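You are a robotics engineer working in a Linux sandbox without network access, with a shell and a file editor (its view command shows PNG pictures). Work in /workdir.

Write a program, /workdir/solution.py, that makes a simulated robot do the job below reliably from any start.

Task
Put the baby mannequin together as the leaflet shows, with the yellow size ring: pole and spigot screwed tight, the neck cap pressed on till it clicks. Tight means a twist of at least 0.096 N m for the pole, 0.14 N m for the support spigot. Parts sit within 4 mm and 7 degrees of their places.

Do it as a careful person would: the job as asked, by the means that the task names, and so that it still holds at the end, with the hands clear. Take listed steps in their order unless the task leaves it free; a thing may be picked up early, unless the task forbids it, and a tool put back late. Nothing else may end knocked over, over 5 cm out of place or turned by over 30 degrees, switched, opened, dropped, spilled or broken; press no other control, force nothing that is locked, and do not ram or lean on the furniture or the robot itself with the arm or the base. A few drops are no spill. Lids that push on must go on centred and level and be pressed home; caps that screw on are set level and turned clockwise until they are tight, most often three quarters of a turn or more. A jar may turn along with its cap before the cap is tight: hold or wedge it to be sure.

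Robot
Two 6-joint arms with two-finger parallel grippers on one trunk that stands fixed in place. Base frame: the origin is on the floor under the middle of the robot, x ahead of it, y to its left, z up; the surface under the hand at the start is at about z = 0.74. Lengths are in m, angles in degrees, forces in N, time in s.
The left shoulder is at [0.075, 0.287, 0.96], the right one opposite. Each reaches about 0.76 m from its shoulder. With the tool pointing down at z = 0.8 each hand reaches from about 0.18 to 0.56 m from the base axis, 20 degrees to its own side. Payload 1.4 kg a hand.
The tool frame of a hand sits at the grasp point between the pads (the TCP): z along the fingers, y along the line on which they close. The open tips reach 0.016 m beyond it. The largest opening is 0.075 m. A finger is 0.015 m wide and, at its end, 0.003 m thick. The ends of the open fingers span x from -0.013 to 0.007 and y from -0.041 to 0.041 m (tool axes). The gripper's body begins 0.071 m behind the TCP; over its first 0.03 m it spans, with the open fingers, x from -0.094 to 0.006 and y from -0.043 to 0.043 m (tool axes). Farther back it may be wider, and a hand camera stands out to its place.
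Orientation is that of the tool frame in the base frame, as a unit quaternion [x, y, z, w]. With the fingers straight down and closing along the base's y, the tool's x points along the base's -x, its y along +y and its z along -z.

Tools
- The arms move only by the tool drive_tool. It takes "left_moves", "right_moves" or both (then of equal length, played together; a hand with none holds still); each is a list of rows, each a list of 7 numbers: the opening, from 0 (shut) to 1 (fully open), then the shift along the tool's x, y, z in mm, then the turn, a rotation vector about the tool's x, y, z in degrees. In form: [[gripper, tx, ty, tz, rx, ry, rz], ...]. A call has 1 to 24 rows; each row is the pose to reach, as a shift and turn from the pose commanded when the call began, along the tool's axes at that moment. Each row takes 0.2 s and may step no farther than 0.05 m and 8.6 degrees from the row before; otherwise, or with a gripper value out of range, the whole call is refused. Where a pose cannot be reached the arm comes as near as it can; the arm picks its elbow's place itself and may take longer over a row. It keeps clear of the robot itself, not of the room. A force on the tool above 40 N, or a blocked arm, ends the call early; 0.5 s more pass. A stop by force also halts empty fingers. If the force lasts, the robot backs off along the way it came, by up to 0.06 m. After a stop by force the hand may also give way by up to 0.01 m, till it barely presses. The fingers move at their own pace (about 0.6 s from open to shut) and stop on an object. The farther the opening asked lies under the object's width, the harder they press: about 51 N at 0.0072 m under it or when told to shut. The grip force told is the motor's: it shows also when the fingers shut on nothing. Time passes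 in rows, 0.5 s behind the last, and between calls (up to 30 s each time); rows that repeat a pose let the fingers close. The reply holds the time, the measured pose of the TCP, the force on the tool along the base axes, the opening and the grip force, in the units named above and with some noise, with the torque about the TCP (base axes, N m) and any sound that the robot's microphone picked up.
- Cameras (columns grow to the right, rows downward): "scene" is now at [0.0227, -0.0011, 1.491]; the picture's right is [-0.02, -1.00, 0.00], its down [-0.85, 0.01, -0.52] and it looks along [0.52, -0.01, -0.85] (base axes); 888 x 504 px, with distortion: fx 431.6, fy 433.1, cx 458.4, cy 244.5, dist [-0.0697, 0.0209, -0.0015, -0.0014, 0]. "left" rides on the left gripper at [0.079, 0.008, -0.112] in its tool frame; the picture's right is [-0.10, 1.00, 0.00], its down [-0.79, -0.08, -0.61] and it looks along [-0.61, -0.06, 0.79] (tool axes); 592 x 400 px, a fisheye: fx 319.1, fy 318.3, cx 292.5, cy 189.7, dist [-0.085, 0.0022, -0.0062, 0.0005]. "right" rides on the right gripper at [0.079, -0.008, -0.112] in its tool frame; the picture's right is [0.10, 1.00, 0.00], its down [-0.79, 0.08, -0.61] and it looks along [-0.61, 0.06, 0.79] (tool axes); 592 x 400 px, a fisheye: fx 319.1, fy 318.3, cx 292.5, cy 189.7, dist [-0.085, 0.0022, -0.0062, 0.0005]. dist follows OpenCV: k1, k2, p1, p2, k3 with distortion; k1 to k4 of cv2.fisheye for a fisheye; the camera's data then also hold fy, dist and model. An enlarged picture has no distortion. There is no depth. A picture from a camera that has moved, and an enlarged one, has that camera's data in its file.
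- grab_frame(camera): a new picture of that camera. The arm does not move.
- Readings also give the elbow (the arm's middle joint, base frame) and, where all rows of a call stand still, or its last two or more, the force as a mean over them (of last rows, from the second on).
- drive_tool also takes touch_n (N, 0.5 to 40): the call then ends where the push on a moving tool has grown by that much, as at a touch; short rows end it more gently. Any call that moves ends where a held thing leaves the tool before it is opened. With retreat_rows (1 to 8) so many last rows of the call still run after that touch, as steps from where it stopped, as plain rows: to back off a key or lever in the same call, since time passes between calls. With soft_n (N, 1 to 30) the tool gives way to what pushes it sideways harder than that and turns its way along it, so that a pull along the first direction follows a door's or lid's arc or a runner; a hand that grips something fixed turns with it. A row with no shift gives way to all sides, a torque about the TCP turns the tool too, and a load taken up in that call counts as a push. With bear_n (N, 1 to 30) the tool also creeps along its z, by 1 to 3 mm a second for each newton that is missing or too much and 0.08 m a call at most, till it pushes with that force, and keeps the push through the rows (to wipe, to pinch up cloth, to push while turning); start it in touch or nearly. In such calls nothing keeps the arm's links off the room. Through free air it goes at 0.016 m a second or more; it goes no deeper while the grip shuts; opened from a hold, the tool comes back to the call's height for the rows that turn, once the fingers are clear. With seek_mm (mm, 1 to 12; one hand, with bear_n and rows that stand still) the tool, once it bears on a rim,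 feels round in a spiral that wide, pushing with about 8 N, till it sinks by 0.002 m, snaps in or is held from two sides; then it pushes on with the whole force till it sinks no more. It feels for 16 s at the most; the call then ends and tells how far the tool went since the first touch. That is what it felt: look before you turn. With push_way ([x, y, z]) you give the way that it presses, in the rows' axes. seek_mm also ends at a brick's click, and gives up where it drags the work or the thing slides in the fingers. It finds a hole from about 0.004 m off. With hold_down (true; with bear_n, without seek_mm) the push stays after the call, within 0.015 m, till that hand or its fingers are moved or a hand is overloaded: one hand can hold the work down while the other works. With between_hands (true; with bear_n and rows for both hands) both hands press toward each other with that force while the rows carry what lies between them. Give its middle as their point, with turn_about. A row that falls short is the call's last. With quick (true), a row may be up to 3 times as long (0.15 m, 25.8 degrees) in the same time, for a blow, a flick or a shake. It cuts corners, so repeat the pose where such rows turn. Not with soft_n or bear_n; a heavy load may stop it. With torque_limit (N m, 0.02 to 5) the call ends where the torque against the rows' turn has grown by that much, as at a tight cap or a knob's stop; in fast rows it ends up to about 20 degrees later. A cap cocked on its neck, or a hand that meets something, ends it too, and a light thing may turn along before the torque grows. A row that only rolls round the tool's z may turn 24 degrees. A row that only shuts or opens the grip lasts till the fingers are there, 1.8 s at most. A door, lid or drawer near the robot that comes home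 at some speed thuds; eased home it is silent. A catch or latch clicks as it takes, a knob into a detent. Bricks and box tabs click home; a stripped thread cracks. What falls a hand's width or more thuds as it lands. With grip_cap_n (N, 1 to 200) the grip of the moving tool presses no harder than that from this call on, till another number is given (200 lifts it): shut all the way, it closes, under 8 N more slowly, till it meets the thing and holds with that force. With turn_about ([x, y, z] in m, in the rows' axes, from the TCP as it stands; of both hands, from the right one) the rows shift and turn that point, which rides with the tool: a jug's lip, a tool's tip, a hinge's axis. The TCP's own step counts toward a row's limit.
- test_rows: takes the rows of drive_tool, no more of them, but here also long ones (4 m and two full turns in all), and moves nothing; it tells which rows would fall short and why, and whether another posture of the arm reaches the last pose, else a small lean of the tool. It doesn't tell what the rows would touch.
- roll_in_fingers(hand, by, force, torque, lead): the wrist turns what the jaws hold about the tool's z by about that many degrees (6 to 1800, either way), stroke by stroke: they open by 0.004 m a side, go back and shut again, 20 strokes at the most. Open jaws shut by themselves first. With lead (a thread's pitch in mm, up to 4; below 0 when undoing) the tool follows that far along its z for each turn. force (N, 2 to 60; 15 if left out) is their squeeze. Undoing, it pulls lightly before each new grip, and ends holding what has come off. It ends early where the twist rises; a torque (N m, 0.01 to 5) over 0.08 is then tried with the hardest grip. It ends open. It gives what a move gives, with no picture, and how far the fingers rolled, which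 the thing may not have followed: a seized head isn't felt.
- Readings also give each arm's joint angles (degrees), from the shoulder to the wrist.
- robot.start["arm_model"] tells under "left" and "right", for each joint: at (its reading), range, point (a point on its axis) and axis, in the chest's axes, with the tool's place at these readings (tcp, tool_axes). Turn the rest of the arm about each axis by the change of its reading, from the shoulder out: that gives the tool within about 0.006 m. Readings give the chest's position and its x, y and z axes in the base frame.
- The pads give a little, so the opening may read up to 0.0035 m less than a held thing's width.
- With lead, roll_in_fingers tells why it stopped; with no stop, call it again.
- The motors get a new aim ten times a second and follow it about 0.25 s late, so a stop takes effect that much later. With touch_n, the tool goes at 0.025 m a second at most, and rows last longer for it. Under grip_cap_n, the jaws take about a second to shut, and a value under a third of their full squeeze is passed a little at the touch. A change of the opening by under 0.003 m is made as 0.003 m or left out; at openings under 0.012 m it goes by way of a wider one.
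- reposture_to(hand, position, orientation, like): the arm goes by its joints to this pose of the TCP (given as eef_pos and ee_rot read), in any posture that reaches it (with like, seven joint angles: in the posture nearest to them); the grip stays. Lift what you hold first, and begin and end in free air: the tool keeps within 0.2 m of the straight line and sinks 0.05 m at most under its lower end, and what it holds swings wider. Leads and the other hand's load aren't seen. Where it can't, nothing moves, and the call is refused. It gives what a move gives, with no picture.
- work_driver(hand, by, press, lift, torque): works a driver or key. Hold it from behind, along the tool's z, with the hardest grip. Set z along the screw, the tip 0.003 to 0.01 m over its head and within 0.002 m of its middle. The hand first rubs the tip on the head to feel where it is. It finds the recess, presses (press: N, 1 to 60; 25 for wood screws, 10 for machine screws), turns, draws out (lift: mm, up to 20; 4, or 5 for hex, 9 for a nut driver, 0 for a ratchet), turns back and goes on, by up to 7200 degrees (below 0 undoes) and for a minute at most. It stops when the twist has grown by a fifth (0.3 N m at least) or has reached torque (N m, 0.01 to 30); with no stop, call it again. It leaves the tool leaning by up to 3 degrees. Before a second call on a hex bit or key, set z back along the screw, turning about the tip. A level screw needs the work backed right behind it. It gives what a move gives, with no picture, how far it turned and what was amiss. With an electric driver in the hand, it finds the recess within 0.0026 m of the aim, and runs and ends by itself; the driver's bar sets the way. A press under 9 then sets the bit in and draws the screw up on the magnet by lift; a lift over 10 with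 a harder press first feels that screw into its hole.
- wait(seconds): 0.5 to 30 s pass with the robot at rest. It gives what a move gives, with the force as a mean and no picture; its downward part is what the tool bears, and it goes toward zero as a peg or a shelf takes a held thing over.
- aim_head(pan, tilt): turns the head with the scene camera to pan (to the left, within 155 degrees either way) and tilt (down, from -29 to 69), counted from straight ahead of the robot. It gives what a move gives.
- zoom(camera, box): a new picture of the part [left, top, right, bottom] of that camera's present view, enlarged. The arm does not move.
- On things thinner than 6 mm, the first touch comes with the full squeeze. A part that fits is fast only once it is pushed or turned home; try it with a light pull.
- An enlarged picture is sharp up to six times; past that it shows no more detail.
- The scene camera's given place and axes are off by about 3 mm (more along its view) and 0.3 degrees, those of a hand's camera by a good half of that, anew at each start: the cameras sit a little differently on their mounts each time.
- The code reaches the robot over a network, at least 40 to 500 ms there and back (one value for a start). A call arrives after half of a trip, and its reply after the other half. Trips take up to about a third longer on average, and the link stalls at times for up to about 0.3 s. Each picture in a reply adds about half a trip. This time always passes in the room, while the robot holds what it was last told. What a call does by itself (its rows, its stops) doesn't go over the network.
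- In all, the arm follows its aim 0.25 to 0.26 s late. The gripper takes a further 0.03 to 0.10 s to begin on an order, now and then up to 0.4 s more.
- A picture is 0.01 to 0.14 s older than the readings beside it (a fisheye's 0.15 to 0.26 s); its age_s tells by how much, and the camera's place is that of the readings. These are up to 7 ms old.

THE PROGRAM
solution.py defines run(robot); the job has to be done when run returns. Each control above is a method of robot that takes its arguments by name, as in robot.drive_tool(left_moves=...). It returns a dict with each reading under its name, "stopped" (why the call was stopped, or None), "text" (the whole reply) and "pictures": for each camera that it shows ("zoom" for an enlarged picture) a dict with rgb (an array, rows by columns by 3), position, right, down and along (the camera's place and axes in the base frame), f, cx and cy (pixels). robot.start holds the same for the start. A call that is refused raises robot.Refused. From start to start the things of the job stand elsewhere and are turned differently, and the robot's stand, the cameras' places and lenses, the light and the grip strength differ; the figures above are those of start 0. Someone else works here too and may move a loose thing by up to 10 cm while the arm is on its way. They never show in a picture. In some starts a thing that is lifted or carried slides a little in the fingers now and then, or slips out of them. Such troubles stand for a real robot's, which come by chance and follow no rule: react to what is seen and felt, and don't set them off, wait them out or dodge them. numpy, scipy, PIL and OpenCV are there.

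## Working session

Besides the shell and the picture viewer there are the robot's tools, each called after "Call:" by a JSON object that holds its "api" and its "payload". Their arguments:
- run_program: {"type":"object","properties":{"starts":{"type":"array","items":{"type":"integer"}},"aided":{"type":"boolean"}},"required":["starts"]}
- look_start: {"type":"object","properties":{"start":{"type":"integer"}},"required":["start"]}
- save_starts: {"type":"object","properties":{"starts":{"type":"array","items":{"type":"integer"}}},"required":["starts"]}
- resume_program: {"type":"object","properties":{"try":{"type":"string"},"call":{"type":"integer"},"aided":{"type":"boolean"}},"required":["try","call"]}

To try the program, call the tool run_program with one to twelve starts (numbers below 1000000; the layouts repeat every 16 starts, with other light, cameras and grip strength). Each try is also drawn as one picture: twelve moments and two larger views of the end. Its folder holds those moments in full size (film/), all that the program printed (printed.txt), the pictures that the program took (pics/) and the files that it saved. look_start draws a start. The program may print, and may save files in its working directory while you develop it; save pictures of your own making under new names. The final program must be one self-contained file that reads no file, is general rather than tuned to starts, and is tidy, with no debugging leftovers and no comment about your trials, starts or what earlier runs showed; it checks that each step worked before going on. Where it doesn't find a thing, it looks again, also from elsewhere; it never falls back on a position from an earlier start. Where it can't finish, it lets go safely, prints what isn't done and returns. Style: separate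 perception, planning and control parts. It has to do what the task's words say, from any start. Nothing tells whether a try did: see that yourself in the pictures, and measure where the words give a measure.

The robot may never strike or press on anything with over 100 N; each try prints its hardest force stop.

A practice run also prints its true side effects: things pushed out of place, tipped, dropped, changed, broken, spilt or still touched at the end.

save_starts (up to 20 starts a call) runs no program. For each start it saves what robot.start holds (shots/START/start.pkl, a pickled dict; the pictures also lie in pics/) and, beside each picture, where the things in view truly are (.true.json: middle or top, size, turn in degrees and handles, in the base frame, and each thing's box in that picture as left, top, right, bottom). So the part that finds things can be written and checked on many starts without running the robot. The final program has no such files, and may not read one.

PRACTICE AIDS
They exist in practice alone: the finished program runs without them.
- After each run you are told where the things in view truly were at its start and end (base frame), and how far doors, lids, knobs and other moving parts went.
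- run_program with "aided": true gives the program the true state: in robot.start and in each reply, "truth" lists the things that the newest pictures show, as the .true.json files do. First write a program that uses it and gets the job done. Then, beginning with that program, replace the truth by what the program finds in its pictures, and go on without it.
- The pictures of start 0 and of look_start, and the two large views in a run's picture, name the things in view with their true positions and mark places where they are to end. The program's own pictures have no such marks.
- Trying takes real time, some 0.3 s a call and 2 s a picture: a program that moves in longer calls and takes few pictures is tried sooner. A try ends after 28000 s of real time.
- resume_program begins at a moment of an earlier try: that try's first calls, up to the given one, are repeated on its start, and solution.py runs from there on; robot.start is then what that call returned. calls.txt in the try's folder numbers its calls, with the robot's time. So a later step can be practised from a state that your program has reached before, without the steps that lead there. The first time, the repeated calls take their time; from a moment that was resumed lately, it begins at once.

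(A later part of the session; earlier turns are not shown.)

```bash
cd /workdir; wc -l src/*.py dev/*.py; cat dev/build.sh
```

```text
   102 src/00_head.py
   117 src/10_shapes.py
    85 src/15_parts.py
    25 src/16_rests.py
   293 src/20_fit.py
    91 src/40_kin.py
   181 src/45_hand.py
   252 src/46_find.py
   131 src/47_cell.py
    98 src/50_room.py
    91 src/52_grasps.py
    40 src/53_joints.py
   341 src/55_plans.py
   176 src/60_motion.py
   112 src/65_insert.py
   183 src/70_skills.py
    40 dev/dry.py
    39 dev/errfit.py
   105 dev/harness.py
    70 dev/kin0.py
    96 dev/lib.py
     8 dev/mkknown.py
    16 dev/mont.py
   104 dev/shapefit.py
     8 dev/showlog.py
    12 dev/world010.py
  2816 total
#!/bin/bash
# dev/build.sh [experiment.py]: solution.py = src + (harness + experiment)
cd /workdir
if [ -n "$1" ]; then cat src/*.py dev/harness.py "$1" > solution.py; else cat src/*.py > solution.py; fi
python -c "import ast;ast.parse(open('solution.py').read())"
```

```bash
cd /workdir; cat src/00_head.py src/10_shapes.py src/15_parts.py src/16_rests.py
```

```text
"""Puts the baby mannequin together as its leaflet shows."""
import copy
import functools
import itertools

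import cv2
import numpy as np
from scipy.sparse.csgraph import dijkstra
from scipy.spatial import cKDTree
from scipy.spatial.distance import cdist
from scipy.spatial.transform import Rotation

TABLE_Z = 0.74
MM = 0.001
DEG = np.pi / 180
EX, EY, UP = np.eye(3)
HANDS = ("left", "right")


class Trouble(Exception):
    """A step did not work out."""


# ======================================================================================
# Geometry
# ======================================================================================

def norm(v, axis=-1):
    return np.linalg.norm(v, axis=axis)


def unit(v):
    v = np.asarray(v, float)
    return v / np.maximum(norm(v), 1e-12)[..., None]


def rot(vector):
    return cv2.Rodrigues(np.asarray(vector, float))[0]


def rotvec(R):
    return Rotation.from_matrix(R).as_rotvec()


def pose(R=None, p=(0, 0, 0)):
    T = np.eye(4)
    if R is not None:
        T[:3, :3] = R
    T[:3, 3] = p
    return T


def shift(v):
    return pose(None, v)


def turn(vector, about=(0, 0, 0)):
    R = rot(vector)
    return pose(R, about - R @ about)


def inv(T):
    return pose(T[:3, :3].T, -T[:3, :3].T @ T[:3, 3])


def apply(T, points):
    return np.asarray(points) @ T[:3, :3].T + T[:3, 3]


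def twist(T):
    return np.r_[T[:3, 3], rotvec(T[:3, :3])]


def untwist(v):
    return pose(rot(v[3:]), v[:3])


def angle(a, b):
    return np.arctan2(norm(np.cross(a, b)), np.dot(a, b))


def swing(a, b):
    """The rotation vector of the shortest turn from direction a to direction b."""
    return unit(np.cross(a, b)) * angle(a, b)


def blend(A, B, t):
    R = A[:3, :3] @ rot(t * rotvec(A[:3, :3].T @ B[:3, :3]))
    return pose(R, (1 - t) * A[:3, 3] + t * B[:3, 3])


def heading(azimuth):
    return np.array([np.cos(azimuth), np.sin(azimuth), 0.0])


def wrap(a, period=2 * np.pi):
    return (a + period / 2) % period - period / 2


def yaw_of(T):
    return np.arctan2(T[1, 0], T[0, 0])


# ======================================================================================
# Shapes of the things (all measures in mm)
# ======================================================================================

TABLE, CREAM, WOOD, YELLOW, BLUE, BOARD, BLACK, STEEL, PAPER, OTHER = range(10)


def loft(material, sections, sides=32, power=2.0, at=np.eye(4)):
    """A solid through sections (radius, z) or (half length, half width, z), from below."""
    t = np.arange(sides) * 2 * np.pi / sides
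    x, y = (np.sign(c) * np.abs(c) ** (2 / power) for c in (np.cos(t), np.sin(t)))
    rings = [np.c_[s[0] * x, s[-2] * y, np.full(sides, s[-1])] for s in sections]
    return material, apply(at, np.array(rings) * MM)


def rod(material, sections, **more):
    """A loft that is closed at both ends."""
    return loft(material, [(0, sections[0][-1]), *sections, (0, sections[-1][-1])], **more)


def block(material, sections, x=0.0, y=0.0, at=np.eye(4)):
    """A solid through rectangular sections (half length, half width, z) round (x, y)."""
    sections = [(0, 0, sections[0][2]), *sections, (0, 0, sections[-1][2])]
    corners = ((1, 1), (-1, 1), (-1, -1), (1, -1))
    rings = [[(x + i * a, y + j * b, z) for i, j in corners] for a, b, z in sections]
    return material, apply(at, np.array(rings) * MM)


def box(material, xs, ys, zs, at=np.eye(4)):
    a, b = (xs[1] - xs[0]) / 2, (ys[1] - ys[0]) / 2
    return block(material, [(a, b, z) for z in zs], np.mean(xs), np.mean(ys), at)


class Shape:
    """A mesh of four-sided faces that knows its outline from any viewpoint."""

    def __init__(self, *solids):
        quads, materials, owners, edges, pairs = [], [], [], [], []
        for number, (material, rings) in enumerate(solids):
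            low, high = rings[:-1], rings[1:]
            faces = np.stack([low, np.roll(low, -1, 1), np.roll(high, -1, 1), high], 2)
            faces = faces.reshape(-1, 4, 3)
            sides = {}
            for i, face in enumerate(np.round(faces * 1e6).astype(int).tolist(), len(owners)):
                for k in range(4):
                    a, b = tuple(face[k - 1]), tuple(face[k])
                    if a != b:
                        sides.setdefault((min(a, b), max(a, b)), []).append(i)
            edges += [ends for ends, both in sides.items() if len(both) == 2]
            pairs += [both for both in sides.values() if len(both) == 2]
            quads.append(faces)
            materials += [material] * len(faces)
            owners += [number] * len(faces)
        self.solids = [rings.reshape(-1, 3) for _, rings in solids]
        self.quads = q = np.concatenate(quads)
        self.material, self.owner = np.array(materials), np.array(owners)
        self.edges, self.pairs = np.array(edges) * 1e-6, np.array(pairs)
        areas = np.cross(q[:, 2] - q[:, 0], q[:, 3] - q[:, 1]) / 2
        self.normals, self.areas, self.middles = unit(areas), norm(areas), q.mean(1)
        bend = (self.normals[self.pairs[:, 0]] * self.normals[self.pairs[:, 1]]).sum(1)
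        self.sharp = bend < np.where(self.material[self.pairs[:, 0]] == CREAM, 0.45, 0.65)
        self.corners = np.unique(q.reshape(-1, 3).round(6), axis=0)
        self.centre = (self.corners.min(0) + self.corners.max(0)) / 2
        self.radius = norm(self.corners - self.centre).max()

    def cast(self, eye, rays):
        """Distance along each unit ray to the first face, and that face (-1: none)."""
        depth, face = np.full(len(rays), np.inf), np.full(len(rays), -1)
        along = rays @ (self.centre - eye)
        near = np.flatnonzero(norm(self.centre - eye) ** 2 - np.maximum(along, 0) ** 2
                              < self.radius ** 2)
        if len(near):
            height = ((self.middles - eye) * self.normals).sum(1)
            front = np.flatnonzero(height < 0)
            q = self.quads[front] - eye
            walls = np.cross(q, np.roll(q, -1, 1)).astype(np.float32)
            d = rays[near].astype(np.float32)
            inside = d @ walls[:, 0].T <= 1e-10
            for k in (1, 2, 3):
                inside &= d @ walls[:, k].T <= 1e-10
            i, j = np.nonzero(inside)
            i, j = near[i], front[j]
            t = height[j] / np.minimum((rays[i] * self.normals[j]).sum(1), -1e-9)
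            order = np.argsort(-t)
            depth[i[order]], face[i[order]] = t[order], j[order]
        return depth, face

    def outline(self, eye, step):
        """Points on the silhouette and the creases, their directions, and which are creases."""
        front = ((eye - self.middles) * self.normals).sum(1) > 0
        a, b = front[self.pairs].T
        chosen = np.flatnonzero((a != b) | (self.sharp & a))
        start, run = self.edges[chosen, 0], np.diff(self.edges[chosen], axis=1)[:, 0]
        lengths = norm(np.cross(run, unit(start - eye)))
        ends = np.cumsum(lengths)
        marks = np.arange(step / 2, ends[-1], step) if len(ends) else np.zeros(0)
        i = np.searchsorted(ends, marks)
        points = start[i] + run[i] * (1 - (ends[i] - marks) / lengths[i])[:, None]
        return points, unit(run[i]), (a & b)[chosen[i]]

    def surface(self, count):
        """Points spread over the faces, and the face of each."""
        ends = np.cumsum(self.areas)
        faces = np.searchsorted(ends, (np.arange(count) + 0.5) * ends[-1] / count)
        s, t = ((np.arange(count)[:, None] * [0.7549, 0.5698]) % 1).T[:, :, None]
        q = self.quads[faces]
        t = np.where(norm(q[:, 0] - q[:, 1])[:, None] < 1e-9, np.sqrt(t), t)
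        t = np.where(norm(q[:, 2] - q[:, 3])[:, None] < 1e-9, 1 - np.sqrt(t), t)
        low, high = q[:, 0] + s * (q[:, 1] - q[:, 0]), q[:, 3] + s * (q[:, 2] - q[:, 3])
        return low + t * (high - low), faces



@functools.cache
def cloud(shape, spacing=2.5 * MM):
    return shape.surface(min(int(shape.areas.sum() / spacing ** 2), 20000))[0]

def ring(material, sections, sides=32):
    return loft(material, sections + sections[:1], sides)


def torso(sections):
    return rod(CREAM, sections, sides=48, power=2.4)


def tenon(z):
    return block(WOOD, [(25, 14, z), (25, 14, z + 19.7), (22.1, 11.1, z + 24)])


def slots(x, top):
    """The two upright T-slots on opposite sides, their back faces at a distance x."""
    walls = []
    for at in (np.eye(4), turn(UP * np.pi)):
        walls += [box(STEEL, (x - 3, x), (-14, 14), (top - 35, top), at),
                  box(STEEL, (x, x + 7.9), (-14, 14), (top - 35, top - 31), at)]
        for side in (1, -1):
            walls += [box(STEEL, (x, x + 7.9), sorted((side * 8.5, side * 14)), (top - 31, top), at),
                      box(STEEL, (x + 5, x + 7.9), sorted((side * 4.5, side * 8.5)), (top - 31, top), at)]
    return walls


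# The sections of a mannequin arm: offset from the tab's face, half length, half width, height.
LIMB = np.array([(59.8, 15.5, 16.9, -106.5), (55.2, 18.9, 19.8, -89), (41.9, 22.3, 23.2, -39.4),
                 (31.4, 24.2, 25.2, -1), (29.1, 22.5, 23.9, 17.5), (25.1, 17.2, 20.1, 30.2),
                 (18.6, 9, 11.7, 38.7)])


def limb():
    material, rings = rod(CREAM, LIMB[:, 1:].tolist(), sides=24)
    rings[:, :, 0] += np.r_[LIMB[0, 0], LIMB[:, 0], LIMB[-1, 0]][:, None] * MM
    return material, rings


def stud(z, top):
    return rod(STEEL, [(3.4, z), (3.4, top - 2), (2.2, top)], sides=16)


SHAPES = {
    "foot": Shape(rod(BLACK, [(85, 0), (85, 8.5), (83.8, 10)], sides=64),
                  rod(STEEL, [(11.8, 10), (11.8, 22)]), stud(22, 33)),
    "cover": Shape(ring(STEEL, [(12.5, 0), (27, 0), (27, 9), (20, 9), (20, 12), (12.5, 12)], 40)),
    "pole": Shape(loft(STEEL, [(0, 14), (4.2, 14), (4.2, 0), (8.9, 0), (8.9, 55), (0, 55)]), stud(55, 66)),
    "yellow": Shape(ring(YELLOW, [(9.4, 0), (17, 0), (17, 18), (9.4, 18)])),
    "blue": Shape(ring(BLUE, [(9.4, 0), (17, 0), (17, 18), (9.4, 18)])),
    "spigot": Shape(loft(BLACK, [(0, 12), (4.2, 12), (4.2, 0), (13.4, 0), (13.4, 20), (0, 20)]),
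                    rod(STEEL, [(10, 20), (10, 49.8), (6.6, 54)])),
    "hip": Shape(torso([(77.7, 55.3, 62), (78.3, 58.1, 79.5), (75.3, 59.3, 110.3)]), tenon(110.3),
                 *[rod(CREAM, [(28.9, 32.8, 0), (31.4, 44.3, 62)], at=shift(EX * side * 47 * MM))
                   for side in (1, -1)]),
    "waist": Shape(torso([(75.1, 59, 0), (74.7, 60.1, 25), (73.4, 59.2, 50), (72.3, 57.3, 70.3)]),
                   tenon(70.3)),
    "chest": Shape(torso([(72.2, 57.2, 0), (73.3, 55.4, 29), (74.4, 50.3, 60), (74.1, 43.2, 82.4),
                          (69.4, 38.2, 95.4), (38.9, 28.1, 115.3)]),
                   rod(WOOD, [(14.9, 115.3), (14.9, 132.8), (12.1, 137)]), *slots(75.3, 85)),
    "arm": Shape(limb(), box(STEEL, (0, 3), (-7.4, 7.4), (0, 27))),
    "neck": Shape(rod(CREAM, [(27.1, 0), (26.8, 34)], sides=40),
                  rod(STEEL, [(5.9, 34), (5.9, 41.6), (4.5, 43)], sides=20)),
    "cap": Shape(rod(WOOD, [(27.5, 0), (27.5, 9.7)], sides=40),
                 rod(WOOD, [(10, 9.7), (10, 15), (11.5, 18), (12.2, 21), (11.5, 24.2), (10.3, 27)], sides=24)),
    "board": Shape(box(BOARD, (-70, 70), (-30, 30), (0, 11.2)),
                   *[rod(BOARD, [(3.8, 11.2), (3.8, 23), (2.8, 24)], sides=16, at=shift(EX * side * 38 * MM))
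                     for side in (1, -1)]),
    "holder": Shape(box(BLACK, (-60, 60), (-45, 45), (0, 6.3)),
                    box(BLACK, (-11.4, 11.4), (-13.2, 13.2), (6.3, 148.6)), *slots(16, 155)),
    "leaflet": Shape(box(PAPER, (0, 3), (-213, 213), (2, 306), turn(EY * 31 * DEG)),
                     box(PAPER, (0, 190), (-213, 213), (0, 3))),
}

MASSES = {"foot": 0.8, "cover": 0.05, "pole": 0.05, "yellow": 0.01, "spigot": 0.05, "hip": 0.2, "waist": 0.15,
          "chest": 0.2, "arm": 0.05, "neck": 0.02, "cap": 0.02}

# The sections of a finger in the tool frame: z, from x, to x, thickness.
FINGER = np.array([(-54, -60, 12, 18.5), (-40, -42.3, 10.7, 14.4), (-20, -31, 8.7, 8), (0, -18.4, 6.5, 4.8),
                   (13, -7.6, 6.2, 3.2), (16, -4.4, 6.1, 2.3)])


def finger(side):
    """One finger with its gripping face at y = 0."""
    rings = [[(high, t, z), (low, t, z), (low, 0, z), (high, 0, z)] for z, low, high, t in FINGER]
    rings = np.array([[np.mean(rings[0], 0)] * 4, *rings, [np.mean(rings[-1], 0)] * 4]) * MM
    return Shape((BLACK, rings if side > 0 else (rings * [1, -1, 1])[:, ::-1]))


def resting(shape, down):
    """The pose in which a shape lies on the table with this side down, its middle over the origin."""
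    R = rot(swing(down, -UP)) if down[2] < 0.999 else rot(EX * np.pi)
    middle = R @ shape.centre
    return pose(R, (-middle[0], -middle[1], TABLE_Z - (shape.corners @ R[2]).min()))


def lying(shape, roll):
    """The same for a long shape that lies on its side, rolled so far."""
    downs = [heading(roll) * np.cos(a) + UP * np.sin(a) for a in np.arange(-35, 36) * DEG]
    weight = np.average(shape.middles, 0, shape.areas)
    return resting(shape, min(downs, key=lambda down: ((shape.corners - weight) @ down).max()))


RESTS = {name: [resting(SHAPES[name], -UP)] for name in SHAPES}
RESTS.update({name: [lying(SHAPES[name], 0)] for name in ("pole", "spigot")})
RESTS["arm"] = [lying(SHAPES["arm"], roll * DEG) for roll in range(0, 360, 30)]

# In how many ways a thing that is not round looks the same about its z.
SYMMETRY = {"hip": 2, "waist": 2, "chest": 2, "board": 2, "holder": 2, "arm": 1, "leaflet": 1}
LYING = ("arm", "pole", "spigot")
RINGS = ("cover", "yellow")
FLAT = ("foot", "holder", "board", "yellow", "blue", "cover")
```

```bash
cd /workdir; cat src/20_fit.py
```

```text
# ======================================================================================
# Perception: fitting shapes to the edges in pictures
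# ======================================================================================

# Usual colour of each material as (warmth = log R/B, log brightness), the table's being zero.
TONES = np.array([(0, 0), (0.7, 0.25), (1.5, -0.1), (2.0, 0.3), (-0.6, -0.5), (1.15, 0.2),
                  (0.4, -0.8), (0.3, 0.0), (0.45, 0.3), (0.4, -0.3)])


class Frame:
    """A pose, given in a parent frame, that fits may correct."""

    def __init__(self, T, parent=None):
        self.T, self.parent = np.array(T, float), parent

    def chain(self):
        return [self] + (self.parent.chain() if self.parent else [])

    def world(self):
        return self.parent.world() @ self.T if self.parent else self.T.copy()

    def join(self, parent):
        """Stays where it is, but moves with this parent from now on."""
        self.T, self.parent = inv(parent.world()) @ self.world() if parent else self.world(), parent


class Body(Frame):
    def __init__(self, name, shape, T, parent=None):
        super().__init__(T, parent)
        self.name, self.shape = name, shape
        self.spread = np.diag(np.repeat([2 * MM, 2 * DEG], 3) ** 2)

    def middle(self):
        return apply(self.world(), self.shape.centre)

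    def lowest(self):
        return apply(self.world(), self.shape.corners)[:, 2].min()

    def surface(self):
        """Comes up out of the table, where a fit has left it too low."""
        if self.parent is None:
            self.T = shift(UP * max(TABLE_Z - self.lowest(), 0)) @ self.T

    def loosen(self, shifts, turns):
        """Sets how far its middle may be off along the base's axes (mm), and turned about them."""
        A = np.kron(np.eye(2), self.world()[:3, :3].T)
        A[:3, 3:] = np.cross(self.shape.centre, A[3:, 3:].T).T
        self.spread = (A * np.r_[np.ones(3) * shifts * MM, np.ones(3) * turns * DEG] ** 2) @ A.T


def tones_of(rgb):
    """Warmth, brightness, greenness and glare of each pixel."""
    r, g, b = cv2.split(cv2.GaussianBlur(np.log(rgb.astype(np.float32) + 10), (0, 0), 0.6))
    return cv2.merge([r - b, (r + g + b) / 3, g - (r + b) / 2, ((r - 5.52) / 0.04).clip(0, 1)])


class View(Frame):
    """One picture with its lens; the frame is the camera's (x right, y down, z ahead)."""

    def __init__(self, picture, T=None, parent=None):
        super().__init__(self.told(picture) if T is None else T, parent)
        self.f = np.array([picture["f"], picture.get("fy", picture["f"])])
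        self.c = np.array([picture["cx"], picture["cy"]])
        self.model, self.dist = picture.get("model"), picture.get("dist")
        self.size = np.array(picture["rgb"].shape[1::-1])
        self.tones, self.screens = tones_of(picture["rgb"]), []

    @staticmethod
    def told(picture):
        axes = np.c_[picture["right"], picture["down"], picture["along"]]
        return pose(Rotation.from_matrix(axes).as_matrix(), picture["position"])

    def eye(self):
        return self.world()[:3, 3]

    def distort(self, x, y, z):
        k = self.dist
        if self.model == "fisheye":
            r = np.maximum(np.hypot(x, y), 1e-9)
            t = np.minimum(np.arctan2(r, z), 1.35)
            s = t * (1 + t * t * (k[0] + t * t * (k[1] + t * t * (k[2] + t * t * k[3])))) / r
            return np.stack([x * s, y * s], -1)
        z = np.maximum(z, 1e-4)
        a, b = x / z, y / z
        if self.model == "radial":
            r2 = np.minimum(a * a + b * b, 4)
            g = 1 + k[0] * r2 + k[1] * r2 * r2
            a, b = (a * g + 2 * k[2] * a * b + k[3] * (r2 + 2 * a * a),
                    b * g + k[2] * (r2 + 2 * b * b) + 2 * k[3] * a * b)
        return np.stack([a, b], -1)

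    def project(self, points):
        local = apply(inv(self.world()), points)
        return self.distort(*np.moveaxis(local, -1, 0)) * self.f + self.c

    def rays(self, pixels):
        goal = (np.asarray(pixels, float) - self.c) / self.f

        def direction(p):
            if self.model != "fisheye":
                return unit(np.concatenate([p, np.ones_like(p[..., :1])], -1))
            t = norm(p)[..., None]
            return np.concatenate([unit(p) * np.sin(t), np.cos(t)], -1)

        guess = goal.copy()
        for _ in range(8 if self.model else 0):
            guess += goal - self.distort(*np.moveaxis(direction(guess), -1, 0))
        return direction(guess) @ self.world()[:3, :3].T

    def on_level(self, pixels, z):
        rays, eye = self.rays(pixels), self.eye()
        return eye + rays * ((z - eye[2]) / np.minimum(rays[..., 2], -1e-3))[..., None]

    def shows(self, pixels, margin=0):
        inside = ((pixels >= margin) & (pixels <= self.size - 1 - margin)).all(-1)
        return inside & (norm(pixels - self.c) < 290) if self.model == "fisheye" else inside

    def sample(self, pixels):
        return cv2.remap(self.tones, pixels.astype(np.float32), None, cv2.INTER_LINEAR,
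                         borderMode=cv2.BORDER_REPLICATE)

    def freeze(self):
        """Stays true to the moment it was taken, wherever the hands go."""
        self.join(None)
        self.screens = [Body(b.name, b.shape, b.world()) for b in self.screens]
        return self

    def sharpen(self, volume, enlargements, f=1400.0):
        """Becomes a sharp view of a volume, pieced together from enlargements of its parts."""
        local = apply(inv(self.world()), volume)
        spots = local[:, :2] / local[:, 2:] * f
        low, size = spots.min(0), np.ptp(spots, axis=0).astype(int)
        u, v = np.meshgrid(*(np.arange(n, dtype=np.float32) + np.float32(a) for n, a in zip(size, low)))
        self.tones = self.sample(self.distort(u, v, f) * self.f + self.c)
        self.f, self.c, self.size, self.model = np.full(2, f), -low, size, None
        for picture in enlargements:
            k, tones = f / picture["f"], tones_of(picture["rgb"])
            placing = np.c_[np.eye(2) * k, self.c - k * np.array([picture["cx"], picture["cy"]])]
            plain = cv2.warpAffine(self.tones, placing, tones.shape[1::-1], flags=cv2.WARP_INVERSE_MAP)[::9, ::9]
            tones[..., :3] += np.median((plain - tones[::9, ::9])[plain[..., 1] > 0], 0)[:3]
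            cv2.warpAffine(tones, placing, size.tolist(), self.tones, borderMode=cv2.BORDER_TRANSPARENT)


def first_hit(eye, rays, bodies):
    """Depth, material and the body's number (-1: none) for rays from one eye."""
    depth = np.full(len(rays), np.inf)
    material = np.where(rays[:, 2] < -0.1, TABLE, OTHER)
    owner = np.full(len(rays), -1)
    for number, body in enumerate(bodies):
        back = inv(body.world())
        t, face = body.shape.cast(apply(back, eye), rays @ back[:3, :3].T)
        nearer = t < depth
        depth[nearer], owner[nearer] = t[nearer], number
        material[nearer] = body.shape.material[face[nearer]]
    return depth, material, owner


class Edges:
    """A body's outline in one view, and how much each spot across it looks like that edge."""

    def __init__(self, view, body, scenery, reach, count):
        self.view, self.body = view, body
        T, eye = body.world(), view.eye()
        self.scale = view.f[0] / max(norm(body.middle() - eye), 0.05)
        step = max(4 / self.scale, 9 * body.shape.radius / count)
        local, run, crease = body.shape.outline(apply(inv(T), eye), step)
        points = apply(T, local)
        pixels = view.project(points)
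        along = unit(view.project(points + run @ T[:3, :3].T * 1e-4) - pixels)
        across = along[:, ::-1] * [1, -1]
        keep = view.shows(pixels, 3)
        local, points, pixels, along, across, crease = (
            a[keep] for a in (local, points, pixels, along, across, crease))
        self.count = 0
        if not len(local):
            return
        rays = view.rays(np.r_[pixels - 1.5 * across, pixels + 1.5 * across])
        bodies = [body] + [b for b in scenery + view.screens if b is not body]
        depth, material, owner = (a.reshape(2, -1) for a in first_hit(eye, rays, bodies))
        own_depth = norm(points - eye)
        slack = 0.6 * MM + 4 / self.scale
        keep = (depth.max(0) > own_depth - slack) & (owner == 0).any(0)
        keep &= ~((owner > 0) & (depth < own_depth - slack - 2 * MM)).any(0)
        self.local, self.pixels, self.across = local[keep], pixels[keep], across[keep]
        self.material, self.crease = material[:, keep], crease[keep]
        self.count = len(self.local)
        if self.count:
            self._measure(along[keep], float(np.clip(reach * self.scale, 3, 90)))

    def _measure(self, along, reach):
        self.pitch = max(0.5, reach / 24)
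        n, w = int(np.ceil(reach / self.pitch)), 3
        marks = np.arange(-n - w, n + w + 1) * self.pitch
        line = self.pixels[:, None] + self.across[:, None] * marks[:, None]
        spread = max(1.0, self.pitch)
        profile = sum(self.view.sample(line + along[:, None] * k * spread) for k in (-2, -1, 0, 1, 2))
        length = 2 * n + 1
        jump = sum(weight * (profile[:, w + k:w + k + length] - profile[:, w - k:w - k + length])
                   for k, weight in ((1, 0.45), (2, 0.35), (3, 0.2))) / 5
        before, after = self.material
        expected = TONES[after] - TONES[before]
        vague = np.isin(self.material, (STEEL, OTHER)).any(0)
        warm = np.where(vague, np.abs(expected[:, 0]) > 0.8, np.abs(expected[:, 0]) > 0.25)
        light = ~vague & (np.abs(expected[:, 1]) > 0.6)
        size = np.hypot(jump[..., 0], jump[..., 1])
        agreement = (jump[..., :2] * unit(np.sign(expected) * np.c_[warm, 0.7 * light])[:, None]).sum(2)
        strength = np.where((warm | light)[:, None], np.minimum(size, 2 * agreement), size).clip(0)
        full = np.where(warm | light, 0.22, 0.1)[:, None]
        left, mid, right = strength[:, :-2], strength[:, 1:-1], strength[:, 2:]
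        peak = (mid >= left) & (mid > right) & self.view.shows(line[:, w + 1:-w - 1], 2)
        between = 0.5 * (left - right) / np.minimum(left - 2 * mid + right, -1e-6)
        score = np.where(peak, mid ** 3 / (mid ** 3 + full ** 3) * (1 + 0.5 * np.minimum(mid, 1)), 0)
        best = np.argsort(-score, axis=1)[:, :5]
        self.score = np.take_along_axis(score, best, 1)
        self.offset = np.take_along_axis(marks[w + 1:-w - 1] + between.clip(-1, 1) * self.pitch, best, 1)
        self.trust = np.where((self.material == STEEL).any(0) & ~warm, 0.5, 1.0)

    def pull(self, sigma):
        """World points, their gradients, and how far and how surely the edges pull them."""
        points = apply(self.body.world(), self.local)
        pixels = self.view.project(points + np.r_[np.zeros((1, 3)), np.eye(3) * 1e-5][:, None])
        place = ((pixels - self.pixels) * self.across).sum(2)
        gap = self.offset - place[0][:, None]
        likely = self.score * np.exp(-0.5 * (gap / sigma) ** 2)
        total = likely.sum(1) + 1e-12
        self.found = total / (total + 0.15)
        self.gap = (likely * gap).sum(1) / total
        return points, (place[1:] - place[0]).T / 1e-5, self.gap, self.found * self.trust


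class Prior:
    """Lets a fit move a frame: spreads along and about its own axes, or a full covariance."""

    def __init__(self, frame, spread, T=None):
        spread = np.asarray(spread, float)
        self.frame, self.T = frame, frame.T.copy() if T is None else T
        self.information = np.diag(spread ** -2.0) if spread.ndim == 1 else np.linalg.inv(spread)

    def miss(self):
        return twist(inv(self.T) @ self.frame.T)


class Fit:
    """Moves the frames that have priors till the bodies' outlines lie on the views' edges."""

    def __init__(self, views, bodies, priors, scenery=(), reach=8 * MM, count=150, finest=0.8):
        self.priors = priors
        scenery = list(bodies) + [b for b in scenery if b not in bodies]
        while True:
            self.edges = [Edges(v, b, scenery, reach, count) for v in views for b in bodies]
            self.edges = [e for e in self.edges if e.count]
            for share in (0.5, 0.5, 0.35, 0.35, 0.25, 0.25, 0.18):
                self._step(share * reach, finest)
            if reach * 0.18 * max([e.scale for e in self.edges] + [0]) < finest:
                break
            reach *= 0.36

    def _step(self, width, finest):
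        n = 6 * len(self.priors)
        H, g = np.zeros((n, n)), np.zeros(n)
        for e in self.edges:
            sigma = max(width * e.scale, finest)
            points, gradient, gap, weight = e.pull(sigma)
            J = np.zeros((len(points), n))
            for i, prior in enumerate(self.priors):
                sign = (prior.frame in e.body.chain()) - (prior.frame in e.view.chain())
                if sign:
                    W = prior.frame.world()
                    local = gradient @ W[:3, :3]
                    J[:, 6 * i:6 * i + 6] = sign * np.c_[local, np.cross(apply(inv(W), points), local)]
            weight = weight / (sigma ** 2 + (0.25 * MM * e.scale) ** 2)
            H += (J.T * weight) @ J
            g += J.T @ (weight * gap)
        self.evidence = H.copy()
        for i, prior in enumerate(self.priors):
            span = slice(6 * i, 6 * i + 6)
            H[span, span] += prior.information
            g[span] -= prior.information @ prior.miss()
        self.covariance = np.linalg.inv(H)
        for prior, move in zip(self.priors, (self.covariance @ g).reshape(-1, 6)):
            prior.frame.T = prior.frame.T @ untwist(move)

    def spread_of(self, frame):
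        i = 6 * [prior.frame for prior in self.priors].index(frame)
        return self.covariance[i:i + 6, i:i + 6]

    def support(self, body=None, view=None):
        """The share of the visible outline that was found, and how many points that is."""
        chosen = [e for e in self.edges if body in (None, e.body) and view in (None, e.view)]
        found = sum((e.found * e.trust).sum() for e in chosen)
        return found / max(sum(e.trust.sum() for e in chosen), 1), found
```

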